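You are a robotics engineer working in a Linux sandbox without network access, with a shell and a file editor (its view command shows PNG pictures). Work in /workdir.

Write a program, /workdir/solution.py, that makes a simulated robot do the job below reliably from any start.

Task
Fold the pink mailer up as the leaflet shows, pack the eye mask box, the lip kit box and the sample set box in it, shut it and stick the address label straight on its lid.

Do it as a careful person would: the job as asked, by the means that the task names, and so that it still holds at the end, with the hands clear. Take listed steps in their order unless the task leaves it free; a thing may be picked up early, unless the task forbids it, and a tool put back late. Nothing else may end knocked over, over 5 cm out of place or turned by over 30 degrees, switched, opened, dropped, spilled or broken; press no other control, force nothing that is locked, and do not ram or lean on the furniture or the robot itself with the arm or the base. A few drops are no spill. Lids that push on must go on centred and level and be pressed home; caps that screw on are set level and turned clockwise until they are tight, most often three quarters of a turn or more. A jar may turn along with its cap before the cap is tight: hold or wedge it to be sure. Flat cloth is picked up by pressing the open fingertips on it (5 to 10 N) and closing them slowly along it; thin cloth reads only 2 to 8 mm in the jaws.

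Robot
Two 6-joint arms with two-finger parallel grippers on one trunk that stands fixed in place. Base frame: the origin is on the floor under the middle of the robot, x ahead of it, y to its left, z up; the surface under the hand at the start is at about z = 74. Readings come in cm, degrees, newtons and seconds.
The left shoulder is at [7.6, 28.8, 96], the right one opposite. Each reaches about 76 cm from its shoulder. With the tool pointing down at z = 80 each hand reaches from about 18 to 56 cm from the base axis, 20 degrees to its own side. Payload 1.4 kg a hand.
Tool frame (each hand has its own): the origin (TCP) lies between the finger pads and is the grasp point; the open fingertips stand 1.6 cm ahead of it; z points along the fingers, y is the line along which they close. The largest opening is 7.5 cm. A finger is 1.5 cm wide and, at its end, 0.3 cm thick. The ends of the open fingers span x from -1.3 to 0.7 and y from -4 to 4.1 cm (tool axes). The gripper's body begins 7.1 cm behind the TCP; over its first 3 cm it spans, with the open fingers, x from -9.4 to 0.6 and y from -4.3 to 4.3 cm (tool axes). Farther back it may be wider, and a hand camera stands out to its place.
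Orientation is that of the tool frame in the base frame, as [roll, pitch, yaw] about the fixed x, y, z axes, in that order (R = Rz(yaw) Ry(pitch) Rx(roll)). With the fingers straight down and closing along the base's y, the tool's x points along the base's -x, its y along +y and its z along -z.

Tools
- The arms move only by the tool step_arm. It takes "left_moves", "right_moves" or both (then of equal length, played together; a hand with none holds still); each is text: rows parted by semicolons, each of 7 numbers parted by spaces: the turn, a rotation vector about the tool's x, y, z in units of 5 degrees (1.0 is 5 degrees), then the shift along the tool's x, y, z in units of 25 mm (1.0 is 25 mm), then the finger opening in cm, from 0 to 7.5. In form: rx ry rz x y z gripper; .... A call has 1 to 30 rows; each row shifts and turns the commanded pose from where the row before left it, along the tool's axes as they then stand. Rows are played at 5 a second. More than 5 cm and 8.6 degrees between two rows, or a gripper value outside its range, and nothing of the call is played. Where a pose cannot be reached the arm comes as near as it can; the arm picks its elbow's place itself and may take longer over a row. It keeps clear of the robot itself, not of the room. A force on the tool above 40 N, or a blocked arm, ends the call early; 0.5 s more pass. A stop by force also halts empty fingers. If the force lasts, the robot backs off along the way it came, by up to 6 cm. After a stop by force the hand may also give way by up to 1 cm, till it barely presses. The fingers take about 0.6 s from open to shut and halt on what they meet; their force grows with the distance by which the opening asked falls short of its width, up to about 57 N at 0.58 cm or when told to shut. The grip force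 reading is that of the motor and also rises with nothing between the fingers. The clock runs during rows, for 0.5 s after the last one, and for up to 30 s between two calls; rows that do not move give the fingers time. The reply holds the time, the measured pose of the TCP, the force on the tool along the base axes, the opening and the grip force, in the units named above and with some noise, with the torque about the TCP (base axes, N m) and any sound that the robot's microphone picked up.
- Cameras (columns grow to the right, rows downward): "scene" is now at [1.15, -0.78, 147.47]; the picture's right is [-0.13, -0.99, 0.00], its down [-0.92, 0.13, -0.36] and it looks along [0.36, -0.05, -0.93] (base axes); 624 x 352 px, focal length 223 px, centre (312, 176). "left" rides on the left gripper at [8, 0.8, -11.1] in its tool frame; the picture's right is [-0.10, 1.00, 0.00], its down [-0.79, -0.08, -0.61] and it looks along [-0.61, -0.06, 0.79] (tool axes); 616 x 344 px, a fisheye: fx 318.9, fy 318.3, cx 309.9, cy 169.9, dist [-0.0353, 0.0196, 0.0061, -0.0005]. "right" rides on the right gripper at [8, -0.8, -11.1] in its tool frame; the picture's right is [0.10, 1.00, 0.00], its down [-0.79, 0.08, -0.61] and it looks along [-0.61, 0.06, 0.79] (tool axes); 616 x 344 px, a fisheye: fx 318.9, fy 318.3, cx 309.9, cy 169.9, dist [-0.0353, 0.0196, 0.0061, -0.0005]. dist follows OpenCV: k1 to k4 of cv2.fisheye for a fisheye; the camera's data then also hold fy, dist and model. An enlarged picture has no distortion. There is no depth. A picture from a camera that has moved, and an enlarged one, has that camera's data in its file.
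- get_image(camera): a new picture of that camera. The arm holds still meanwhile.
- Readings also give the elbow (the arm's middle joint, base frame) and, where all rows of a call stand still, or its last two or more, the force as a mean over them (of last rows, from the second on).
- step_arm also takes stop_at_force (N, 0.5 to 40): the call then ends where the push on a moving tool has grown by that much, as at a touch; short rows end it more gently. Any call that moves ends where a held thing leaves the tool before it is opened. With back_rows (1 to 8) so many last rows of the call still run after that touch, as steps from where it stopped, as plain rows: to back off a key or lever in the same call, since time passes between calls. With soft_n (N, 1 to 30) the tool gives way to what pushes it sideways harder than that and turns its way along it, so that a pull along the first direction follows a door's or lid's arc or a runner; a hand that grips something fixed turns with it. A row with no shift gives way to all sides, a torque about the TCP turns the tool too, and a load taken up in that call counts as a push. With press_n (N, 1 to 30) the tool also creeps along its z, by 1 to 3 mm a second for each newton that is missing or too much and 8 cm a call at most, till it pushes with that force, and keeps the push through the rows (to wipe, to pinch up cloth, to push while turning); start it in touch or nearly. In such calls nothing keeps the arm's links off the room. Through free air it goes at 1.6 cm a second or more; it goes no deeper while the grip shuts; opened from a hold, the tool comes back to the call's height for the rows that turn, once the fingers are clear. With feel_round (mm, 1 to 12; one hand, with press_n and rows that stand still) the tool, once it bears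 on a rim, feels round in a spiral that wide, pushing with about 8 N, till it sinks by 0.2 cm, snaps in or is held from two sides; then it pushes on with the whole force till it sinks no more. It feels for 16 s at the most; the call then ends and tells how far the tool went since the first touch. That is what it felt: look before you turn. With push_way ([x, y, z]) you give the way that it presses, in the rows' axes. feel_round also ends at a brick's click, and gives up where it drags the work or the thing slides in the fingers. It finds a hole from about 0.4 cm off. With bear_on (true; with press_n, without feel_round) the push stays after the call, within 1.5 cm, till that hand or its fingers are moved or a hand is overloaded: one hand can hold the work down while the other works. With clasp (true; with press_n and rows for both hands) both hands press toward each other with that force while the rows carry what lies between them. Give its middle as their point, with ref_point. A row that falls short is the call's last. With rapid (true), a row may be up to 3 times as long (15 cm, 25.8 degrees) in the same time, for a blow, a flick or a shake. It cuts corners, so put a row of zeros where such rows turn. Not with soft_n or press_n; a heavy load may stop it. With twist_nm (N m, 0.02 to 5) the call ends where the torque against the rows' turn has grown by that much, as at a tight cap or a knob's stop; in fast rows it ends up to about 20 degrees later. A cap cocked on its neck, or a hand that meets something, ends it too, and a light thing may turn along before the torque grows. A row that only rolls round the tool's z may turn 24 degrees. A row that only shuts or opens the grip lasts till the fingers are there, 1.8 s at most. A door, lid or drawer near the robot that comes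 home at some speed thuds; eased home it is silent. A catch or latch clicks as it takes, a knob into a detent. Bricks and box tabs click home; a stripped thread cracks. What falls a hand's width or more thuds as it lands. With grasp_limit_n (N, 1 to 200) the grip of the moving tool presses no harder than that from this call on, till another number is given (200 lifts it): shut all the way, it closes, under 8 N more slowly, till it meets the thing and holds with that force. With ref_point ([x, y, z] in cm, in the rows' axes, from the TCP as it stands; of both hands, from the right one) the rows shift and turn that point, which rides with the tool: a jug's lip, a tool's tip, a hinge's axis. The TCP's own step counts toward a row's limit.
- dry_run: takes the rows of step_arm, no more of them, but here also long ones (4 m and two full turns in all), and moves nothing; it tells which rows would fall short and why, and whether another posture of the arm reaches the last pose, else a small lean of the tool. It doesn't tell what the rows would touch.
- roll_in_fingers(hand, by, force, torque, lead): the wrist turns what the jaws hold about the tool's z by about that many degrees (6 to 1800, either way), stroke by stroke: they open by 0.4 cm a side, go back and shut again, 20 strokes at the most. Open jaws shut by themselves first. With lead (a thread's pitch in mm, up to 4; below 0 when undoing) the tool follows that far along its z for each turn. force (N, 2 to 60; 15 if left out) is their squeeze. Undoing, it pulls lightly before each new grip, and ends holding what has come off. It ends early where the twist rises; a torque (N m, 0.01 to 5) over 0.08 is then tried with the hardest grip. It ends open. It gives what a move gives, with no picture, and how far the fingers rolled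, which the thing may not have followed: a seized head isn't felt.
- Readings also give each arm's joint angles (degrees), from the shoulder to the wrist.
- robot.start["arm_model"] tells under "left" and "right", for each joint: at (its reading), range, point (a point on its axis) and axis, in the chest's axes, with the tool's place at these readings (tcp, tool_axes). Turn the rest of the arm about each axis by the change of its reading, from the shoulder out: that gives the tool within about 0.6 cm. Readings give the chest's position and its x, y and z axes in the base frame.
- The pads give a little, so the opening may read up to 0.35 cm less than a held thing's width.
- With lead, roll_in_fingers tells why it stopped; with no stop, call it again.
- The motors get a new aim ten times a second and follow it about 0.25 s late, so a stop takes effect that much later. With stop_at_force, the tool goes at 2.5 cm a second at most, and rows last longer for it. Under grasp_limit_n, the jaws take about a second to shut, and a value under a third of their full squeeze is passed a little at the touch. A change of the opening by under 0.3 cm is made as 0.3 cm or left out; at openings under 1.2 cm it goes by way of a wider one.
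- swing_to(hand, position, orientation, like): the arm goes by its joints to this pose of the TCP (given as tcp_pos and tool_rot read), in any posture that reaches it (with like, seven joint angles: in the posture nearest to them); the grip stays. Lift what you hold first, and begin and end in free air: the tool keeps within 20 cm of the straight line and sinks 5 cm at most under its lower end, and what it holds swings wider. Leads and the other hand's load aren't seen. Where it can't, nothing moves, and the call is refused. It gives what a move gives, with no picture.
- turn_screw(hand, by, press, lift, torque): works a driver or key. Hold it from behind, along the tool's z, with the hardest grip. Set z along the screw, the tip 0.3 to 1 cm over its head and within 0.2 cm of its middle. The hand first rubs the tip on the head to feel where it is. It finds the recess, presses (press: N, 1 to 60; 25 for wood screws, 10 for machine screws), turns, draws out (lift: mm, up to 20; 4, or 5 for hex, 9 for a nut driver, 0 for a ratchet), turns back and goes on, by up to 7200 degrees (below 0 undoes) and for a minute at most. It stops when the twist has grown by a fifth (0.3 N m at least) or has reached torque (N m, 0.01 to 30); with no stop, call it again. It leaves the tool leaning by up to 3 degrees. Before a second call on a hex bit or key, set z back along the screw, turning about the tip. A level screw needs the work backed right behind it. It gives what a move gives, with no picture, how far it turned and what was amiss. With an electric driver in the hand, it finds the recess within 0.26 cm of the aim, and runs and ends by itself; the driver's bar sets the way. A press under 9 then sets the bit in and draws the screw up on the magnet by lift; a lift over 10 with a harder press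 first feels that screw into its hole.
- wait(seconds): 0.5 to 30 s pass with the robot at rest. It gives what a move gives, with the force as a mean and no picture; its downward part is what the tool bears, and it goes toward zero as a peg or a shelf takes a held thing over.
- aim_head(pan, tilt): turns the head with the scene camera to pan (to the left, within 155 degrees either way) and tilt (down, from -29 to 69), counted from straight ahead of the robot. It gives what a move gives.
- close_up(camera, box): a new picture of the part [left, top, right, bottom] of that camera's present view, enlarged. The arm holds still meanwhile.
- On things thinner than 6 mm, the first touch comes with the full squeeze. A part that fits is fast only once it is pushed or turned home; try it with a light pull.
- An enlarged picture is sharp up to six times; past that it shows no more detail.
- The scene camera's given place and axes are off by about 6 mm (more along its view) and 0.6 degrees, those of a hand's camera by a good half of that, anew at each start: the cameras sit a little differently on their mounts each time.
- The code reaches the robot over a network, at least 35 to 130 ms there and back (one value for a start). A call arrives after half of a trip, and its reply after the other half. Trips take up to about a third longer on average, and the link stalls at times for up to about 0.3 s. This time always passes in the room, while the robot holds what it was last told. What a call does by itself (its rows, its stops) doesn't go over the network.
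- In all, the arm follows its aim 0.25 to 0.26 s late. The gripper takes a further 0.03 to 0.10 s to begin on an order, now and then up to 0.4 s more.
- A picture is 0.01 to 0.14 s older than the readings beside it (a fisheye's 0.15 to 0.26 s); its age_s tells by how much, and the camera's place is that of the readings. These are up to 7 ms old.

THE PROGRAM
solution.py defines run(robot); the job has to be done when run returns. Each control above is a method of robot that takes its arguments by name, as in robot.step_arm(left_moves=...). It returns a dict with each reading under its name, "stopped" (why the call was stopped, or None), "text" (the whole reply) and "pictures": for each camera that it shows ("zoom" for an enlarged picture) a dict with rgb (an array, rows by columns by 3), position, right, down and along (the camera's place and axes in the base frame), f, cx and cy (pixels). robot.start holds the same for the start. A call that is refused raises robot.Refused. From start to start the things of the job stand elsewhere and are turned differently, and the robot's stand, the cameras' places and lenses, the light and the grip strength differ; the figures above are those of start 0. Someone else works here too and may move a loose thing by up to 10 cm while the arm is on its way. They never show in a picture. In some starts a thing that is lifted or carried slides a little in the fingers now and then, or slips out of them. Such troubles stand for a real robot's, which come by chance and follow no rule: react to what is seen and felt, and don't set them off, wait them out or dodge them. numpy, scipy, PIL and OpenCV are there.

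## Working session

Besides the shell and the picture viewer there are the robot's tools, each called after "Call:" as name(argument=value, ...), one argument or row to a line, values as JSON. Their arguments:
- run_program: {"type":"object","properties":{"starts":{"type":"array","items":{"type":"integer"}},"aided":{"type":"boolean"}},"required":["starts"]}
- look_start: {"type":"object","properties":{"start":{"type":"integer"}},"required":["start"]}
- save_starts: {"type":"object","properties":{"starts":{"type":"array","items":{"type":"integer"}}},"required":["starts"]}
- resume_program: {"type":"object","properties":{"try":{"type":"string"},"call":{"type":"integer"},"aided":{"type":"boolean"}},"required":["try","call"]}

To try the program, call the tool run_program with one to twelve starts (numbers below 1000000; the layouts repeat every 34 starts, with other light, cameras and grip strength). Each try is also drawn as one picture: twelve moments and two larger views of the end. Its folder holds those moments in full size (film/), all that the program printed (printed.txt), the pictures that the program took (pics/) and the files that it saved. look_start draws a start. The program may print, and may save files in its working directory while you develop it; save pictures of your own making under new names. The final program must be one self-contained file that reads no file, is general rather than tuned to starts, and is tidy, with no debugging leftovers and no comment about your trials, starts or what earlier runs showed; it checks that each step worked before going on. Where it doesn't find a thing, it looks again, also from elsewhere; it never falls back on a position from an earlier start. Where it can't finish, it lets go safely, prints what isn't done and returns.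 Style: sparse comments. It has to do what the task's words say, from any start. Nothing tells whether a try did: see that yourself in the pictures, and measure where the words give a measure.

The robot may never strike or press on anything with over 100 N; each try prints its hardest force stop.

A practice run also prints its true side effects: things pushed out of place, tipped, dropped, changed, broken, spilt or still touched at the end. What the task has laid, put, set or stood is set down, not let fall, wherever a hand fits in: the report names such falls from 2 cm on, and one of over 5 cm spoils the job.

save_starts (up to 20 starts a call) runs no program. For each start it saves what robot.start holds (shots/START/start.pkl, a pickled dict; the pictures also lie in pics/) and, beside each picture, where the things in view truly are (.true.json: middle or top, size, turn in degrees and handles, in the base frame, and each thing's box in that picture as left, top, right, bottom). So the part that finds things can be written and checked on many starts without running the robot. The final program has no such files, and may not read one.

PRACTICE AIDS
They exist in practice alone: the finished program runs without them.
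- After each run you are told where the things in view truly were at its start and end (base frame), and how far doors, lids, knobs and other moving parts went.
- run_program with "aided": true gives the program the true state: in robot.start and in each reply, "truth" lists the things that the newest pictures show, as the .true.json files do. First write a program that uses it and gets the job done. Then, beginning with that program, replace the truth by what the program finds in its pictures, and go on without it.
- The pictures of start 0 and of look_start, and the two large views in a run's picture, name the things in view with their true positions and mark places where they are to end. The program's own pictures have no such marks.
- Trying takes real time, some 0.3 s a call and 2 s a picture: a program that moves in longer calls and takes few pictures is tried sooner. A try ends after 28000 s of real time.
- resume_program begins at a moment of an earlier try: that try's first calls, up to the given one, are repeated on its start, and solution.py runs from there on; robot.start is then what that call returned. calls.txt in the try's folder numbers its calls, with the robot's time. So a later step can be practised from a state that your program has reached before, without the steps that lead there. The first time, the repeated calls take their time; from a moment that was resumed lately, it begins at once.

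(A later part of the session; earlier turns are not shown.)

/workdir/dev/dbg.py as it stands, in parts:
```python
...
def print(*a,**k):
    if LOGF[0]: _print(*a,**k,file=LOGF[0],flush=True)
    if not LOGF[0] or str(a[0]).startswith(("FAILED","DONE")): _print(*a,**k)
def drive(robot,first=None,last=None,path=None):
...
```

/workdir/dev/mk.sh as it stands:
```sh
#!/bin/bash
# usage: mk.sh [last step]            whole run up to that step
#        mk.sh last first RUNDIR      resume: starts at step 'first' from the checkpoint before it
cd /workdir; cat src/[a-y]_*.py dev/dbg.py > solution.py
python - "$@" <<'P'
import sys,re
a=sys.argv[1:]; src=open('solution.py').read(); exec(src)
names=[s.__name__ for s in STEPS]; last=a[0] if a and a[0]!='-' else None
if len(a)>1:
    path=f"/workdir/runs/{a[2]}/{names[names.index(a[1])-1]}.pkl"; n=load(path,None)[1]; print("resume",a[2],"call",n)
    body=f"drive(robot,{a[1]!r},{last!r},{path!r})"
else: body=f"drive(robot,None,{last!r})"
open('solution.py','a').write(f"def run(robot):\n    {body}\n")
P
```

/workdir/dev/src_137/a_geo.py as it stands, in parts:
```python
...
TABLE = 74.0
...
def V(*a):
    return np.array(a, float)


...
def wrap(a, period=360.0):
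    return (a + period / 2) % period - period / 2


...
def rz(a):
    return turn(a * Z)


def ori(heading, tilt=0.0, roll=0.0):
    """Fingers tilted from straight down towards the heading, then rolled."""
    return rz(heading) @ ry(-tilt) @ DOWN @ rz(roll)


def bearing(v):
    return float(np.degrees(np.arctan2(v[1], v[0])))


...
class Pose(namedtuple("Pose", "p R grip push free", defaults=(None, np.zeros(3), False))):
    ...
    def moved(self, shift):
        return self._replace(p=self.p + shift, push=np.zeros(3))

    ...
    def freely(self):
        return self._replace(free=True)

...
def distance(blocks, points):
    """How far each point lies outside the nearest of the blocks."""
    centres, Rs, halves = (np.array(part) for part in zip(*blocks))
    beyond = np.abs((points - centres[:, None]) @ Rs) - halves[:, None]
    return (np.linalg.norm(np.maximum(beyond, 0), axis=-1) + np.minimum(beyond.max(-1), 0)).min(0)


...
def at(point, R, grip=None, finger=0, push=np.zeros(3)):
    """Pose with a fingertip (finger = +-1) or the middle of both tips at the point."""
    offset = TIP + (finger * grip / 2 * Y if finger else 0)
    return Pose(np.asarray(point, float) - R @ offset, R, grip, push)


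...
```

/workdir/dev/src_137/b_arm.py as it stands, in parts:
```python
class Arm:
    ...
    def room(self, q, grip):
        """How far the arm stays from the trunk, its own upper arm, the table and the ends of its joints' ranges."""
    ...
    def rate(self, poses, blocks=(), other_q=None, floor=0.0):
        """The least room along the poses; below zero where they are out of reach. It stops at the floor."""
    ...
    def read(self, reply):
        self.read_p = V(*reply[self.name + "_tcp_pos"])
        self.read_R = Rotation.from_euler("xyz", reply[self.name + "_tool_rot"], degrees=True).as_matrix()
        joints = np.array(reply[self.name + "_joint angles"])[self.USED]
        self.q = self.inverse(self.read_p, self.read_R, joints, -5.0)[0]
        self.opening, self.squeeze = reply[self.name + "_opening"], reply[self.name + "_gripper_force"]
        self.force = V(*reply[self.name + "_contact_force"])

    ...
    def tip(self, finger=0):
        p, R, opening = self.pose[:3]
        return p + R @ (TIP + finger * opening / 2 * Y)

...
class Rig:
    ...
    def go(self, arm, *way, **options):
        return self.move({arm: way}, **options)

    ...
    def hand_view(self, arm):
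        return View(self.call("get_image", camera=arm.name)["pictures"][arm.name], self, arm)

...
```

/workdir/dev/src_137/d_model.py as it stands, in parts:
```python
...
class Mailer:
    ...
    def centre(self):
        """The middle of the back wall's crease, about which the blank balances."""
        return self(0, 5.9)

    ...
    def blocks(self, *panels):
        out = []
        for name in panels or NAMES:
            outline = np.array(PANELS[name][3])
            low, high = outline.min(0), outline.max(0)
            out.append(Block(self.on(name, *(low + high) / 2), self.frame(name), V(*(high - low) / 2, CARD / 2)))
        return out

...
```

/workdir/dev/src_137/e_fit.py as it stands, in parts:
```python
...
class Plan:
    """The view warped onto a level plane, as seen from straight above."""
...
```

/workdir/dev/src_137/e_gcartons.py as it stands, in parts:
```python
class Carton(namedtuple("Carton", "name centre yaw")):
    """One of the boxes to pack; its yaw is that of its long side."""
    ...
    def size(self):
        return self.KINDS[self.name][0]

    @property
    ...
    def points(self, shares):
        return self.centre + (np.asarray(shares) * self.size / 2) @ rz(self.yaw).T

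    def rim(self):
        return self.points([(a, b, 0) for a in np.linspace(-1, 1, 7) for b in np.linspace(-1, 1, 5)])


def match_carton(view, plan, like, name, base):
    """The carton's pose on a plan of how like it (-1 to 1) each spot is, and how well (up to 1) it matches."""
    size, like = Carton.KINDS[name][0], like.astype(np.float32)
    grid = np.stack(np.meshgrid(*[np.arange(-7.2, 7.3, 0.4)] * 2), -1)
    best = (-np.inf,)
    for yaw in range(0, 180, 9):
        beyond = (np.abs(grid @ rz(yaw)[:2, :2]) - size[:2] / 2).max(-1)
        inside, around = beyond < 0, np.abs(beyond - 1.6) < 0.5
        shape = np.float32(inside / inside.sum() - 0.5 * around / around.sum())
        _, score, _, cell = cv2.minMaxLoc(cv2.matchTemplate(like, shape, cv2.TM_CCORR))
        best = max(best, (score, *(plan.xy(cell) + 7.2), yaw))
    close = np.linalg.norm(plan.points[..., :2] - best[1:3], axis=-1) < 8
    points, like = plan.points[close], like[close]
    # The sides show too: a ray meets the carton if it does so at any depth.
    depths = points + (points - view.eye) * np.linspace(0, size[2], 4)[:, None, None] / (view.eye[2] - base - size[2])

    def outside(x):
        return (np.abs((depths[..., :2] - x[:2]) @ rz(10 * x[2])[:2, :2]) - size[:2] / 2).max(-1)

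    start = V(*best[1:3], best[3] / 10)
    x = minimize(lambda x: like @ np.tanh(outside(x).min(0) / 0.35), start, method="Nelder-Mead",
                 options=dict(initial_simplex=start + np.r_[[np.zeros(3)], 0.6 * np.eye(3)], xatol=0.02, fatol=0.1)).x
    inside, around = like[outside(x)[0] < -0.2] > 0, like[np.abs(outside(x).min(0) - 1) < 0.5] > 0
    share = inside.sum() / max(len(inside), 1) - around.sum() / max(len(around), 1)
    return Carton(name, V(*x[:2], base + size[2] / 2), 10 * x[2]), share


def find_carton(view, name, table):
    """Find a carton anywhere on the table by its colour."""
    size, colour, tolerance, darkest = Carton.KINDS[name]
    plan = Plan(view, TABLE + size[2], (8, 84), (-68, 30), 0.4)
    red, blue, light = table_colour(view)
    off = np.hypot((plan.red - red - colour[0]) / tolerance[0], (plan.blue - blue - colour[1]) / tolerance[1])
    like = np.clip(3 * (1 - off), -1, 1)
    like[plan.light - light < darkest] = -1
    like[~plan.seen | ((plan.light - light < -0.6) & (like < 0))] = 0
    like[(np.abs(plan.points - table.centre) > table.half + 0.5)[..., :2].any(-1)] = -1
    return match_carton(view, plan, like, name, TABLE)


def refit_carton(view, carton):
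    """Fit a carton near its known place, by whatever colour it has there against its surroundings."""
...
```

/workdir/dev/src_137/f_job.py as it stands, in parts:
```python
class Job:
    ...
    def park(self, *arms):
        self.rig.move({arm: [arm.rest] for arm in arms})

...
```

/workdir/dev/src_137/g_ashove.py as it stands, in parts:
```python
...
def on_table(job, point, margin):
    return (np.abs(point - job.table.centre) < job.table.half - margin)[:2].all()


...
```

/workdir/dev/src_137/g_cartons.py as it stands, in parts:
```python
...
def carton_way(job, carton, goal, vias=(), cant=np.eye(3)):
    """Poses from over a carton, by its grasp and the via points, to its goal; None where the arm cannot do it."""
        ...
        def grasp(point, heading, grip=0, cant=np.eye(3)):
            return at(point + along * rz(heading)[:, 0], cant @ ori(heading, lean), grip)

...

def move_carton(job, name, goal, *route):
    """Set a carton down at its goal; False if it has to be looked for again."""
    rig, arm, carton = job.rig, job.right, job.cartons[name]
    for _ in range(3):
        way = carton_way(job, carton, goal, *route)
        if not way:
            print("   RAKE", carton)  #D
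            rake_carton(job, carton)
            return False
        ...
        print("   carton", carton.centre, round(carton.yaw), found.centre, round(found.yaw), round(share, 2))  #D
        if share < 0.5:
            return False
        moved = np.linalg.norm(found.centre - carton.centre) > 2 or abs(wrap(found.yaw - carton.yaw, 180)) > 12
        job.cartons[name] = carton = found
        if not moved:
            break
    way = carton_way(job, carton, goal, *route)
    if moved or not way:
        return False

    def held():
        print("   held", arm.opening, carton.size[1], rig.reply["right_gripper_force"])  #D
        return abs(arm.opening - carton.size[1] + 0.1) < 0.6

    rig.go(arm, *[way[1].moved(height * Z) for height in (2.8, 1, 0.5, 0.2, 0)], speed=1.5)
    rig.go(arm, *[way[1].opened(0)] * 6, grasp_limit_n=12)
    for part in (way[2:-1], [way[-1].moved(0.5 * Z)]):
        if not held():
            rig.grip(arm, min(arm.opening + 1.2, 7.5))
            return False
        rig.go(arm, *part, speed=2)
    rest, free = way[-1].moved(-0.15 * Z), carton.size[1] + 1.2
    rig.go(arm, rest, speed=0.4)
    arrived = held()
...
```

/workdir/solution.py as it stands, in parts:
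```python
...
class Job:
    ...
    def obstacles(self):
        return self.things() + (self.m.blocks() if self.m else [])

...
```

View /workdir/m1.png

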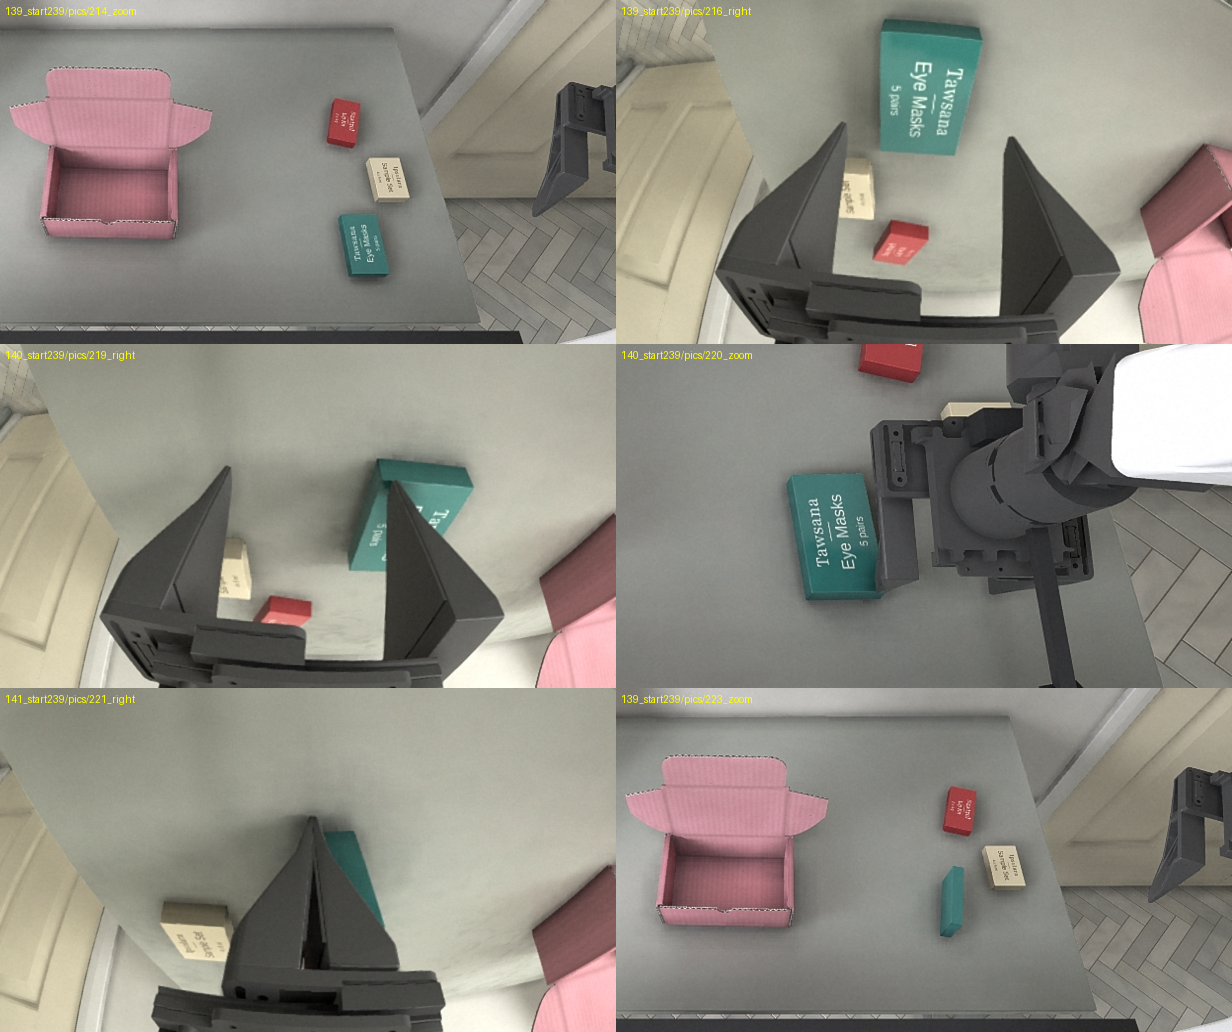

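```bash
cd /workdir && cat src/k_label.py; grep -n -A22 '^def reach_for' src/*.py | cut -d- -f3- ; grep -n 'Carton(\|find_carton(\|match_carton(\|locate_carton(' src/*.py dev/dbg.py | cut -c1-150; grep -n -A32 '^class Pose' src/*.py | cut -d- -f3-
```

```text
def label_pose(label, lean, sense):
    """A pinch of the label's near end; the sense tells which finger is uppermost."""
    c, s = cs(lean)
    return at(label(0, Label.PINCH), tool(label.R @ V(s, c, 0), sense * label.R[:, 2]), 0)


def peel_way(label, slope, lean, sense):
    """Poses that bring one finger under the label's end, turn that up to the slope, pinch it and peel it off."""
    held = label.raised(slope, -2.2)
    pinch, wide = label_pose(held, lean, sense), np.interp(slope, (40, 70), (4, 6.5))

    def under(share, grip, gap=0.0):
        edge = label.raised(share * slope, -2.2)(0, -4.75)
        return at(edge + held.R @ V(0, 1.25, -gap), pinch.R, grip, -sense)

    near = under(0, wide, 0.9)
    return [near.back(5).moved(3 * Z), near.back(2.5), near, under(0, wide), under(0.5, wide), under(0.9, 2), pinch,
            *[pinch.moved(label.R @ V(0, 0.15 * up, up)) for up in (2, 5, 9)]]


def label_place(m):
    return Label(m(2.0, 0.1, 6.55), m.R)


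def lay_way(goal, pinch, held):
    """Poses that lay the held label on its place, far end first."""
    def hand(chord, slope):
        R, pinched = goal.R @ rx(-slope), goal.raised(chord, 4.75)(0, Label.PINCH + 0.004 * abs(slope - chord))
        return pinch.carried(held, Label(pinched - Label.PINCH * R[:, 1], R))

    hover = hand(38, 38).moved(2 * Z)
    return [hover.moved(4 * Z), hover, hand(42, 38), hand(32, 38), hand(22, 38), hand(13, 36), hand(7, 35)]


def clasp_pose(m, side, off=0.0):
    return at(m(side * (9.5 + off), 0, 3.2), side_tool(m, side, 28, 28), 0, push=-3 * side * (off == 0) * m.R[:, 0])


def plan_label(job, spare):
    """The pinch (slope, lean, sense) and the place of the mailer that leave the left hand most room, or None."""
    arm, label, fixtures = job.left, job.label, job.fixtures()
    places = [Mailer.lying(x, y, yaw, job.m.angles) for yaw in range(-70, -131, -15) for x, y in ((42, -2), (47, 0))]
    places = [job.m] + [m for m in places
                        if arm.rate([clasp_pose(m, -1, 3).moved(7 * Z), clasp_pose(m, -1)], fixtures) > 2]

    def room(way, blocks, floor=0.2):
        least = arm.rate(way, blocks, floor=floor)
        return min(least, 2.0) if least > floor else -np.inf

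    def peeling(slope, lean, sense):
        return room(peel_way(label, slope, lean, sense), job.obstacles(), spare) - abs(slope - 40) / 25

    def laying(m, lean, sense):
        way = lay_way(label_place(m), label_pose(label, lean, sense), label)
        way = [way[0], way[-1], way[-1].moved(-2.5 * m.R[:, 1])]
        return room(way, fixtures + m.blocks("lid")) - (m is not job.m) * (0.4 + apart(m, job.m) / 30)

    best = (-np.inf,)
    for lean, sense in [(sense * lean, sense) for lean in (0, 12, -12, 24, -24, 36, 48, 60, 70) for sense in (1, -1)]:
        score, slope = max((peeling(slope, lean, sense), slope) for slope in (15, 28, 40, 50, 60, 68))
        score -= (lean / 60) ** 2
        if score + 2 > best[0]:
            more, k = max((laying(m, lean, sense), k) for k, m in enumerate(places))
            best = max(best, (score + more, (slope, lean, sense), k))
    if best[0] == -np.inf:
        return None
    print("   plan", round(best[0], 1), best[1], places[best[2]].t[:2], round(places[best[2]].yaw))  #D
    return best[1], places[best[2]]


def shift_box(job, goal):
    """Slide the shut mailer to the goal between the fingertips of both hands."""
    def both(way, **options):
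        job.rig.move({job.arm(side): way(side) for side in (-1, 1)}, **options)

    m = job.m
    both(lambda k: [clasp_pose(m, k, 3).moved(7 * Z).freely(), clasp_pose(m, k, 2), clasp_pose(m, k)], speed=2)
    both(lambda k: [clasp_pose(place, k) for place in drag_places(m, goal)], speed=1.5, together=True)
    job.m = goal
    both(lambda k: [clasp_pose(goal, k, 2), clasp_pose(goal, k, 3).moved(7 * Z), job.arm(k).rest])
    job.look(shift=2, spin=6, half=24)


def slide_feeder(job, shift, swing):
    """Slide and turn the feeder with both fingertips on its side, pushing no harder than it takes."""
    rig, arm, feeder = job.rig, job.left, job.label.blocks[0]
    side = -np.sign(shift @ feeder.R[:, 0])
    places = [Block(feeder.centre + t * shift, rz(t * swing) @ feeder.R, None) for t in np.linspace(0, 1, 13)]

    def way(tilt, lean):
        c, s = cs(tilt)
        R = feeder.R @ rx(-lean) @ tool(V(-side * s, 0, -c), side * Y)
        touch = at(feeder.centre + feeder.R @ V(6.3 * side, -0.5, 0), R, 5.5)
        near = touch.moved(1.8 * side * feeder.R[:, 0])
        return [near.back(7), near, *[touch.carried(feeder, place) for place in places]]

    def room(poses):
        return min(arm.rate(poses, job.leaflet + job.m.blocks()), 1.5)

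    best = max((way(tilt, lean) for tilt in (30, 20, 12) for lean in (0, 10, -10, 20, 30)), key=room)
    print("   slide", shift, room(best))  #D
    if room(best) < 0 or not on_table(job, places[-1].centre, 7):
        return
    rig.go(arm, best[0].freely(), best[1], speed=1.5)
    force, ahead, aside = 2.0, unit(shift), np.zeros(3)
    for pose in best[2:]:
        while force < 20:
            rig.go(arm, pose.moved(aside).pushing(force * ahead), speed=0.5)
            miss = pose.p + pose.R @ TIP - arm.tip()
            aside = np.clip(aside + 0.3 * (miss - miss @ ahead * ahead), -2.5, 2.5)
            print("   nudge", force, -miss, arm.force, aside)  #D
            if miss @ ahead < 0.7:
                break
            force += 1
    rig.go(arm, arm.pose, arm.pose.back(8), arm.rest)


def take_label(job, grasp, place):
    """Peel the label off its feeder: the left hand's pinch and where the label lies in it, or None if that missed."""
    rig, arm = job.rig, job.left
    if place is not job.m:
        shift_box(job, place)
    label = job.label
    for k in range(2):
        pose = peel_way(label, *grasp)[k]
        rig.go(arm, *[pose.freely()][k:], pose, pose)
        view = rig.hand_view(arm)
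        label, share = fit_label(view, label, 0.5)
        lseen(job, view, label, share)  #D
        if share < 0.4 or apart(label, job.label, 8) > 3:
            rig.go(arm, pose.back(3).moved(4 * Z), arm.rest)
            return None
    way = peel_way(label, *grasp)
    rig.go(arm, *way[1:6], speed=0.8)
    peek(job, arm, "under")  #D
    rig.go(arm, *[way[6]] * 5, grasp_limit_n=20)
    carried = arm.pose.opened(0), label.raised(grasp[0], -2.2)
    rig.go(arm, *way[7:], speed=1)
    view = rig.hand_view(arm)
    left_behind, share = fit_label(view, label, 0.3)
    lseen(job, view, left_behind, share)  #D
    if share > 0.5 and apart(left_behind, label, 8) < 1.5:
        job.park(arm)
        return None
    return carried


def label_in_hand(job, pinch, held):
    """Correct the label's place in the left hand by a look from the right one. Its free end droops a little."""
    rig, m, now = job.rig, job.m, job.left.pose.opened(0)
    Q = now.R @ pinch.R.T
    expected = Label(now.p + Q @ (held.centre - pinch.p), Q @ held.R).raised(4, Label.PINCH)
    for reach, angles in product((24, 28), ((75, 15, -60), (75, 15, -30), (100, 30, -30))):
        pose = looking_at(expected.centre, ori(*angles), reach)
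        if job.right.rate([pose], job.obstacles(), job.left.aim) < 1:
            continue
        rig.go(job.right, pose.freely(), pose, pose)
        view = rig.hand_view(job.right)
        box = fit_mailer([view], m, 0.5, 1.5).mailer
        label, share = fit_label(view, expected.carried(m, box), 0.2, 3)
        lseen(job, view, label, share, expected.carried(m, box)); print("   box", (box.t - m.t) @ m.R, box.yaw - m.yaw)  #D
        if share > 0.45:
            return now, label.carried(box, m).raised(-4, Label.PINCH)
    return pinch, held


def lay_label(job, carried):
    """Lay the label on the lid, slide the left hand off it while the right one holds it, and press it on all along."""
    rig, left, right = job.rig, job.left, job.right
    job.look(half=24)
    goal = label_place(job.m)
    above = lay_way(goal, *carried)[0]
    rig.go(left, above.freely(), above, speed=2)
    for _ in range(2):
        rig.go(left, *[lay_way(goal, *carried)[1]] * 2, speed=1.5)
        carried = label_in_hand(job, *carried)
    rig.go(left, *lay_way(goal, *carried)[1:], speed=0.7)

    def dab(y):
        pose = at(goal(0.8, y), ori(job.m.yaw + 178, 32), 0)
        return [pose.moved(1.2 * Z), *[pose.pushing(-force * Z) for force in (0, 1, 3.5, 7, 7)], pose.moved(1.2 * Z)]

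    over = dab(1)[0]
    rig.go(right, over.moved(5 * Z + 3 * goal.R[:, 0]).freely(), over, speed=1.5)
    rig.go(right, *dab(1)[:-1], speed=0.6)
    see(job, "laid", (0, 0, 7), 16)  #D
    rig.grip(left, 1.2)
    rig.go(left, left.goal.moved(-2.5 * goal.R[:, 1]), speed=0.6)
    rig.go(left, left.goal.moved(goal.R @ V(-1, -1.5, 1.5)), left.goal.moved(goal.R @ V(-8, -3, 6)), left.rest)
    rig.go(right, over)
    for y in (2.1, 3.2, 4.2, 0, -1.1, -2.2, -3.2, -4.2):
        rig.go(right, *dab(y), speed=0.6)
    rig.go(right, right.goal.moved(6 * Z))
    job.park(left, right)


def label_is_on(job):
    job.look(dict(lid=4), half=24)
    view = job.rig.scene_view(label_place(job.m).centre, 16)
    label, share = fit_label(view, label_place(job.m))
    lseen(job, view, label, share, label_place(job.m))  #D
    if share > 0.5 and (abs(wrap(bearing(label.R[:, 0]) - job.m.yaw)) > 8 or abs(job.m.local(label.centre)[1]) > 1.5):
        raise Failed("the label does not lie straight within the lid")
    return share > 0.5


def stick_label(job):
    """Where the label points too closely at the trunk, its feeder is slid aside for the peeling and put back."""
    home, slides = None, 0
    for attempt in range(7):
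        job.label = job.find("address label", find_label, job.label.centre, 30)
        job.park(job.left, job.right)
        feeder = job.label.blocks[0]
        plan = plan_label(job, (2.0 if attempt else 1.4, 1.2, 0.2)[slides])
        if not plan and slides < 2:
            home, slides = home or feeder, slides + 1
            far = np.clip(TRUNK.half[1] + 5 - job.label.centre[1], 4, 11)
            slide_feeder(job, far * V(0.2, 1, 0), -far)
        carried = plan and take_label(job, *plan)
        if carried:
            lay_label(job, carried)
            if label_is_on(job):
                if home and np.linalg.norm(home.centre - feeder.centre) > 2.5:
                    slide_feeder(job, home.centre - feeder.centre, rotvec(home.R @ feeder.R.T)[2])
                return
    raise Failed("the label could not be taken")


src/g_ashove.py:64:def reach_for(job, arm, grasp):
    """Take the arm to a grasp (a function of the mailer), shoving the mailer first if it is out of reach."""
    for _ in range(10):
        pose = grasp(job.m)
        if arm.rate([pose.back(7), pose], job.things()) > 0:
            job.rig.go(arm, pose.back(7).freely(), pose, speed=2)
            return
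        shove(job, Mailer.lying(44, np.clip(job.m.t[1], -14, -2), np.clip(job.m.yaw, -110, -75)))
    raise Failed("the mailer cannot be brought within reach")


src/e_gcartons.py:1:class Carton(namedtuple("Carton", "name centre yaw")):
src/e_gcartons.py:23:def match_carton(view, plan, like, name, base):
src/e_gcartons.py:47:    return Carton(name, V(*x[:2], base + size[2] / 2), 10 * x[2]), share
src/e_gcartons.py:50:def find_carton(view, name, table):
src/e_gcartons.py:60:    return match_carton(view, plan, like, name, TABLE)
src/e_gcartons.py:80:    return match_carton(view, plan, like, carton.name, base)
src/f_job.py:121:        locate_carton(job, name)
src/g_cartons.py:1:def locate_carton(job, name):
src/g_cartons.py:2:    job.cartons[name] = job.find(name, lambda view: find_carton(view, name, job.table), V(44, -27, TABLE), 48, 0.7)
src/g_cartons.py:95:            spot = Carton(carton.name, V(x, y, TABLE + carton.size[2] / 2), 0.0)
src/g_cartons.py:111:            locate_carton(job, name)
src/g_cartons.py:127:            locate_carton(job, name)
src/g_cartons.py:131:            goal = Carton(name, V(*m(u, 0.3)[:2], level + size[2] / 2 + 0.3), m.yaw)
src/g_cartons.py:143:        carton, share = find_carton(view, name, job.table)
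src/a_geo.py:76:class Pose(namedtuple("Pose", "p R grip push free", defaults=(None, np.zeros(3), False))):
    """A pose of a hand. push: the force (N) of the fingertips; free: reached by the joints, not in a line."""

    def moved(self, shift):
        return self._replace(p=self.p + shift, push=np.zeros(3))

    def back(self, distance):
        return self.moved(-distance * self.R[:, 2])

    def opened(self, grip):
        return self._replace(grip=grip)

    def pushing(self, push):
        return self._replace(push=push)

    def freely(self):
        return self._replace(free=True)

    def carried(self, before, after):
        """The pose that rides along with a thing (anything with an R and a centre) from one place to the next."""
        Q = after.R @ before.R.T
        return self._replace(p=after.centre + Q @ (self.p - before.centre), R=Q @ self.R)


Block = namedtuple("Block", "centre R half")


def distance(blocks, points):
    """How far each point lies outside the nearest of the blocks."""
    centres, Rs, halves = (np.array(part) for part in zip(*blocks))
    beyond = np.abs((points - centres[:, None]) @ Rs) - halves[:, None]
    return (np.linalg.norm(np.maximum(beyond, 0), axis=-1) + np.minimum(beyond.max(-1), 0)).min(0)
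```

```bash
cd /workdir && python - <<'P'
def sub(p,old,new):
    s=open(p).read(); assert s.count(old)==1,(p,old,s.count(old)); open(p,'w').write(s.replace(old,new))
p='src/e_gcartons.py'
sub(p,'class Carton(namedtuple("Carton", "name centre yaw")):','class Carton(namedtuple("Carton", "name centre yaw on_edge", defaults=(None, 0.0, False))):')
sub(p,'        return self.KINDS[self.name][0]\n','        return self.KINDS[self.name][0][[0, 2, 1] if self.on_edge else [0, 1, 2]]\n')
sub(p,'def match_carton(view, plan, like, name, base):','def match_carton(view, plan, like, carton, base):')
sub(p,'size, like = Carton.KINDS[name][0], like','size, like = carton.size, like')
sub(p,'return Carton(name, V(*x[:2], base + size[2] / 2), 10 * x[2]), share','return carton._replace(centre=V(*x[:2], base + size[2] / 2), yaw=10 * x[2]), share')
sub(p,'def find_carton(view, name, table):','def find_carton(view, carton, table):')
sub(p,'''    size, colour, tolerance, darkest = Carton.KINDS[name]
    plan = Plan(view, TABLE + size[2], (8''','''    _, colour, tolerance, darkest = Carton.KINDS[carton.name]
    plan = Plan(view, TABLE + carton.size[2], (8''')
sub(p,'match_carton(view, plan, like, name, TABLE)','match_carton(view, plan, like, carton, TABLE)')
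sub(p,'match_carton(view, plan, like, carton.name, base)','match_carton(view, plan, like, carton, base)')
p='src/g_cartons.py'
sub(p,'''def locate_carton(job, name):
    job.cartons[name] = job.find(name, lambda view: find_carton(view, name, job.table), V(44, -27, TABLE), 48, 0.7)
''','''def lay_flat(job, carton):
    """Tip a carton that stands on its long edge over, to the side where there is more room."""
    arm, options = job.right, []
    others = [other.block for other in job.cartons.values() if other.name != carton.name] + job.m.blocks() + job.wall
    for side, tilt in product((1, -1), (15, 0, 35)):
        across = side * rz(carton.yaw)[:, 1]
        lying = Carton(carton.name, carton.points((0, 0, -0.7)) + 3.4 * across, carton.yaw)
        pose = at(carton.points((0, 0, 0.6)), ori(bearing(carton.centre - arm.points[0]), tilt), 0)
        way = [pose.moved(ahead * across + up * Z) for ahead, up in ((-3.5, 5), (-3.5, 0), (2.5, 0), (2.5, 5))]
        if on_table(job, lying.centre, 3) and arm.rate(way, others) > 0.3:
            options.append((distance(others, lying.rim()).min(), way))
    print("   lay flat", carton, [round(option[0], 1) for option in options])  #D
    if options:
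        way = max(options, key=lambda option: option[0])[1]
        job.rig.go(arm, way[0].freely(), *way[1:], speed=0.7)
        job.park(arm)


def locate_carton(job, name):
    def find(carton):
        return job.find(name, lambda view: find_carton(view, carton, job.table), V(44, -27, TABLE), 48, 0.7)

    try:
        job.cartons[name] = find(Carton(name))
    except Failed:
        if name not in job.cartons:
            raise
        lay_flat(job, find(Carton(name, on_edge=True)))
        job.cartons[name] = find(Carton(name))
''')
sub(p,'''def move_carton(job, name, goal, *route):''','''def straddle(job, carton, grasp):
    """Lower the open fingers on either side of a carton; False, and up again, if it is no longer between them."""
    rig, arm = job.rig, job.right
    rig.go(arm, *[grasp.moved(height * Z) for height in (2.8, 1.8, 1.3, 1.3)], speed=1.5)
    found, share = refit_carton(rig.hand_view(arm), carton)
    along, across, _ = np.abs((found.centre - carton.centre) @ rz(carton.yaw))
    print("   straddle", round(share, 2), round(along, 2), round(across, 2), round(wrap(found.yaw - carton.yaw, 180)), round(arm.tip()[2] - TABLE, 2))  #D
    if share > 0.4 and along < 2 and across < 1 and abs(wrap(found.yaw - carton.yaw, 180)) < 12:
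        rig.go(arm, *[grasp.moved(height * Z) for height in (0.8, 0.5, 0.2, 0)], speed=1.5)
        print("   down", round(arm.tip()[2] - TABLE, 2), arm.force)  #D
        if arm.tip()[2] < carton.centre[2] + 0.4:
            return True
    rig.go(arm, grasp.moved(5 * Z), speed=1.5)
    return False


def move_carton(job, name, goal, *route):''')
sub(p,'''    if moved or not way:
        return False
''','''    if moved or not way or not straddle(job, carton, way[1]):
        return False
''')
sub(p,'''    rig.go(arm, *[way[1].moved(height * Z) for height in (2.8, 1, 0.5, 0.2, 0)], speed=1.5)
''','')
sub(p,'find_carton(view, name, job.table)\n        print','find_carton(view, Carton(name), job.table)\n        print')
sub(p,'V(x, y, TABLE + carton.size[2] / 2), 0.0)','V(x, y, TABLE + carton.size[2] / 2))')
P
grep -n -A28 '^def save\|^def load\|^def drive' dev/dbg.py | cut -d- -f2- | cut -c1-200 | head -70; cat dev/ex.sh
```

```text
39:def load(path,robot):
    class U(pickle.Unpickler):
        def persistent_load(s,n): return robot if n=="robot" else globals()[n]
    return U(open(path,"rb")).load()
43:def save(job,name):
    r=job.rig; reply=r.reply; r.reply=dict(reply); dump((job,NCALL[0]),name+".pkl",r.robot); r.reply=reply
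    print("SAVED",name,"call",NCALL[0],"t",r.reply.get("time_s"))
def restore(robot,path):
    job,NCALL[0]=load(path,robot); return job
NCALL=[0]; LAST={}; label_droop=[None]
_call=Rig.call
STD=("time_s","left_","right_","left joints","right joints","chest","head pan")
def _logged(self,name,**a):
    NCALL[0]+=1; r=_call(self,name,**a)
    if name in("get_image","close_up"):
        if (a.get("camera")=="scene") or not LAST: LAST.clear()
        LAST.update(truth(r))
    else:
        LAST.clear()
        for l in r["text"].split("\n"):
            if l and not l.startswith(STD+("stops so far",)): print("   NOTE",NCALL[0],l[:260])
    return r
Rig.call=_logged
def tell(job,arm,tag="",finger=0):
    g=arm.goal; off=TIP+finger*g.grip/2*Y
    print(f"   {tag} [{NCALL[0]}] {arm.name} tip",job.m.local(arm.tip(finger)),"goal",job.m.local(g.p+g.R@off),"F",arm.force@job.m.R,"open",arm.opening)
def brief(t): return " ".join(f"{k}={x}" for k,x in sorted(t.items()) if k=="M" or abs(x)>2).replace(", ",",").replace(".0 "," ")
def see(job,tag="",uvz=(0,5,3),half=32):
    v=job.rig.scene_view(job.m(*uvz),half); print("   SEE",NCALL[0],tag,brief(truth(job.rig.reply))); return v
def peek(job,arm,tag=""):
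    v=job.rig.hand_view(arm); print("   PEEK",NCALL[0],tag,brief(truth(job.rig.reply))); return v
def seen(job,views,fit,known,free):
    m=fit.mailer; t=dict(LAST); M=t.pop("M",None); free=free or {}
-
81:def drive(robot,first=None,last=None,path=None):
    LOGF[0]=open("log.txt","w")
    job=restore(robot,path) if path else Job(robot); names=[s.__name__ for s in STEPS]
    for step in STEPS[names.index(first) if first else 0:names.index(last)+1 if last else None]:
        print("STEP",step.__name__)
        try: step(job)
        except Exception as e:
            print("FAILED",step.__name__,repr(e),"call",NCALL[0],[f"{f.name}:{f.lineno}" for f in traceback.extract_tb(e.__traceback__)][-4:]); save(job,"failed")
            try: see(job,"failed")
            except Exception: pass
            return job
        save(job,step.__name__)
    print("DONE")
    return job
def dlabel(v,l,c=(0,255,0),im=None):
    if im is None: im=np.ascontiguousarray(v.pic["rgb"][:,:,::-1]).copy()
    cv2.polylines(im,[np.round(v.px(np.array([l(a*3.5,b*4.75) for a,b in ((1,1),(1,-1),(-1,-1),(-1,1))]))*8).astype(np.int32)],True,c,1,cv2.LINE_AA,3); return im
def lseen(job,v,l,share,exp=None):
    print("   LABEL",NCALL[0],l.centre,round(bearing(l.R[:,0]),1),"share",round(share,2),*(["off",(l.centre-exp.centre)@exp.R,label_droop[0]] if exp else []),ltruth(job))
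    if v: cv2.imwrite(f"fit{NCALL[0]:03d}.jpg",dlabel(v,l))
def spy(job,arm,point,half=6,tag=""):
    rig=job.rig; whole=rig.hand_view(arm); reach=319*half/np.linalg.norm(point-whole.eye)*whole.size/whole.size[1]
    mid=np.clip(whole.px(point),reach,whole.size-reach); box=np.r_[mid-reach,mid+reach].astype(int).tolist()
    v=View(rig.call("close_up",camera=arm.name,box=box)["pictures"]["zoom"],rig,arm); o=arm.other
    print("   SPY",NCALL[0],tag,"tip",job.m.local(o.tip()),"goal",job.m.local(o.goal.p+o.goal.R@TIP),"open",o.opening,brief(truth(rig.reply)))
    im=draw(v,job.m); p,R=o.pose[:2]
    for k in(-1,1):
        P=p+V((0.6,k*o.opening/2,-3),(0.6,k*o.opening/2,1.6),(-0.5,k*o.opening/2,1.6),(-3.9,k*o.opening/2,-2))@R.T
        cv2.polylines(im,[np.round(v.px(P)*8).astype(np.int32)],False,(0,255,255),1,cv2.LINE_AA,3)
#!/bin/bash
# usage: ex.sh RUNDIR checkpoint  (body of experiment in dev/e.py: def exp(job))
cd /workdir; cat src/[a-y]_*.py dev/dbg.py dev/e.py > solution.py
cat >> solution.py <<P

def run(robot):
    LOGF[0]=open("log.txt","w"); job=restore(robot,"/workdir/runs/$1/$2.pkl")
    try: exp(job)
    except Exception: print("FAILED",traceback.format_exc()[-600:])
    save(job,"end")
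P
python -c "
exec(open('dev/env.py').read()); print('resume $1 call',load('runs/$1/$2.pkl',None)[1])"
```

```bash
cd /workdir && python - <<'P'
def sub(p,old,new):
    s=open(p).read(); assert s.count(old)==1,(p,old,s.count(old)); open(p,'w').write(s.replace(old,new))
p='src/g_cartons.py'
sub(p,'''    arm, options = job.right, []
    others = [other.block for other in job.cartons.values() if other.name != carton.name] + job.m.blocks() + job.wall
''','''    arm, others, options = job.right, job.obstacles(), []
''')
sub(p,'''        if name not in job.cartons:
            raise
''','''        job.cartons.pop(name, None)
''')
P
dev/mk.sh clear_cartons; cat >> solution.py <<'P'
def run(robot):
    job = drive(robot, None, "clear_cartons")
    rng = np.random.default_rng(int(abs(job.right.error[0]) * 1e4))
    for name in list(Carton.KINDS) * 2:
        job.park(job.right); locate_carton(job, name)
        carton = job.cartons[name]
        others = [o.block for o in job.cartons.values() if o.name != name] + job.m.blocks()
        for _ in range(200):
            spot = Carton(name, V(rng.uniform(27, 58), rng.uniform(-45, -15), carton.centre[2]), rng.uniform(0, 180))
            if on_table(job, spot.centre, 6) and distance(others, spot.rim()).min() > 2.5 and carton_way(job, carton, spot):
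                print("TRIAL", name, move_carton(job, name, spot)); break
P
python -c "import solution"
```

```text
(no output)
```

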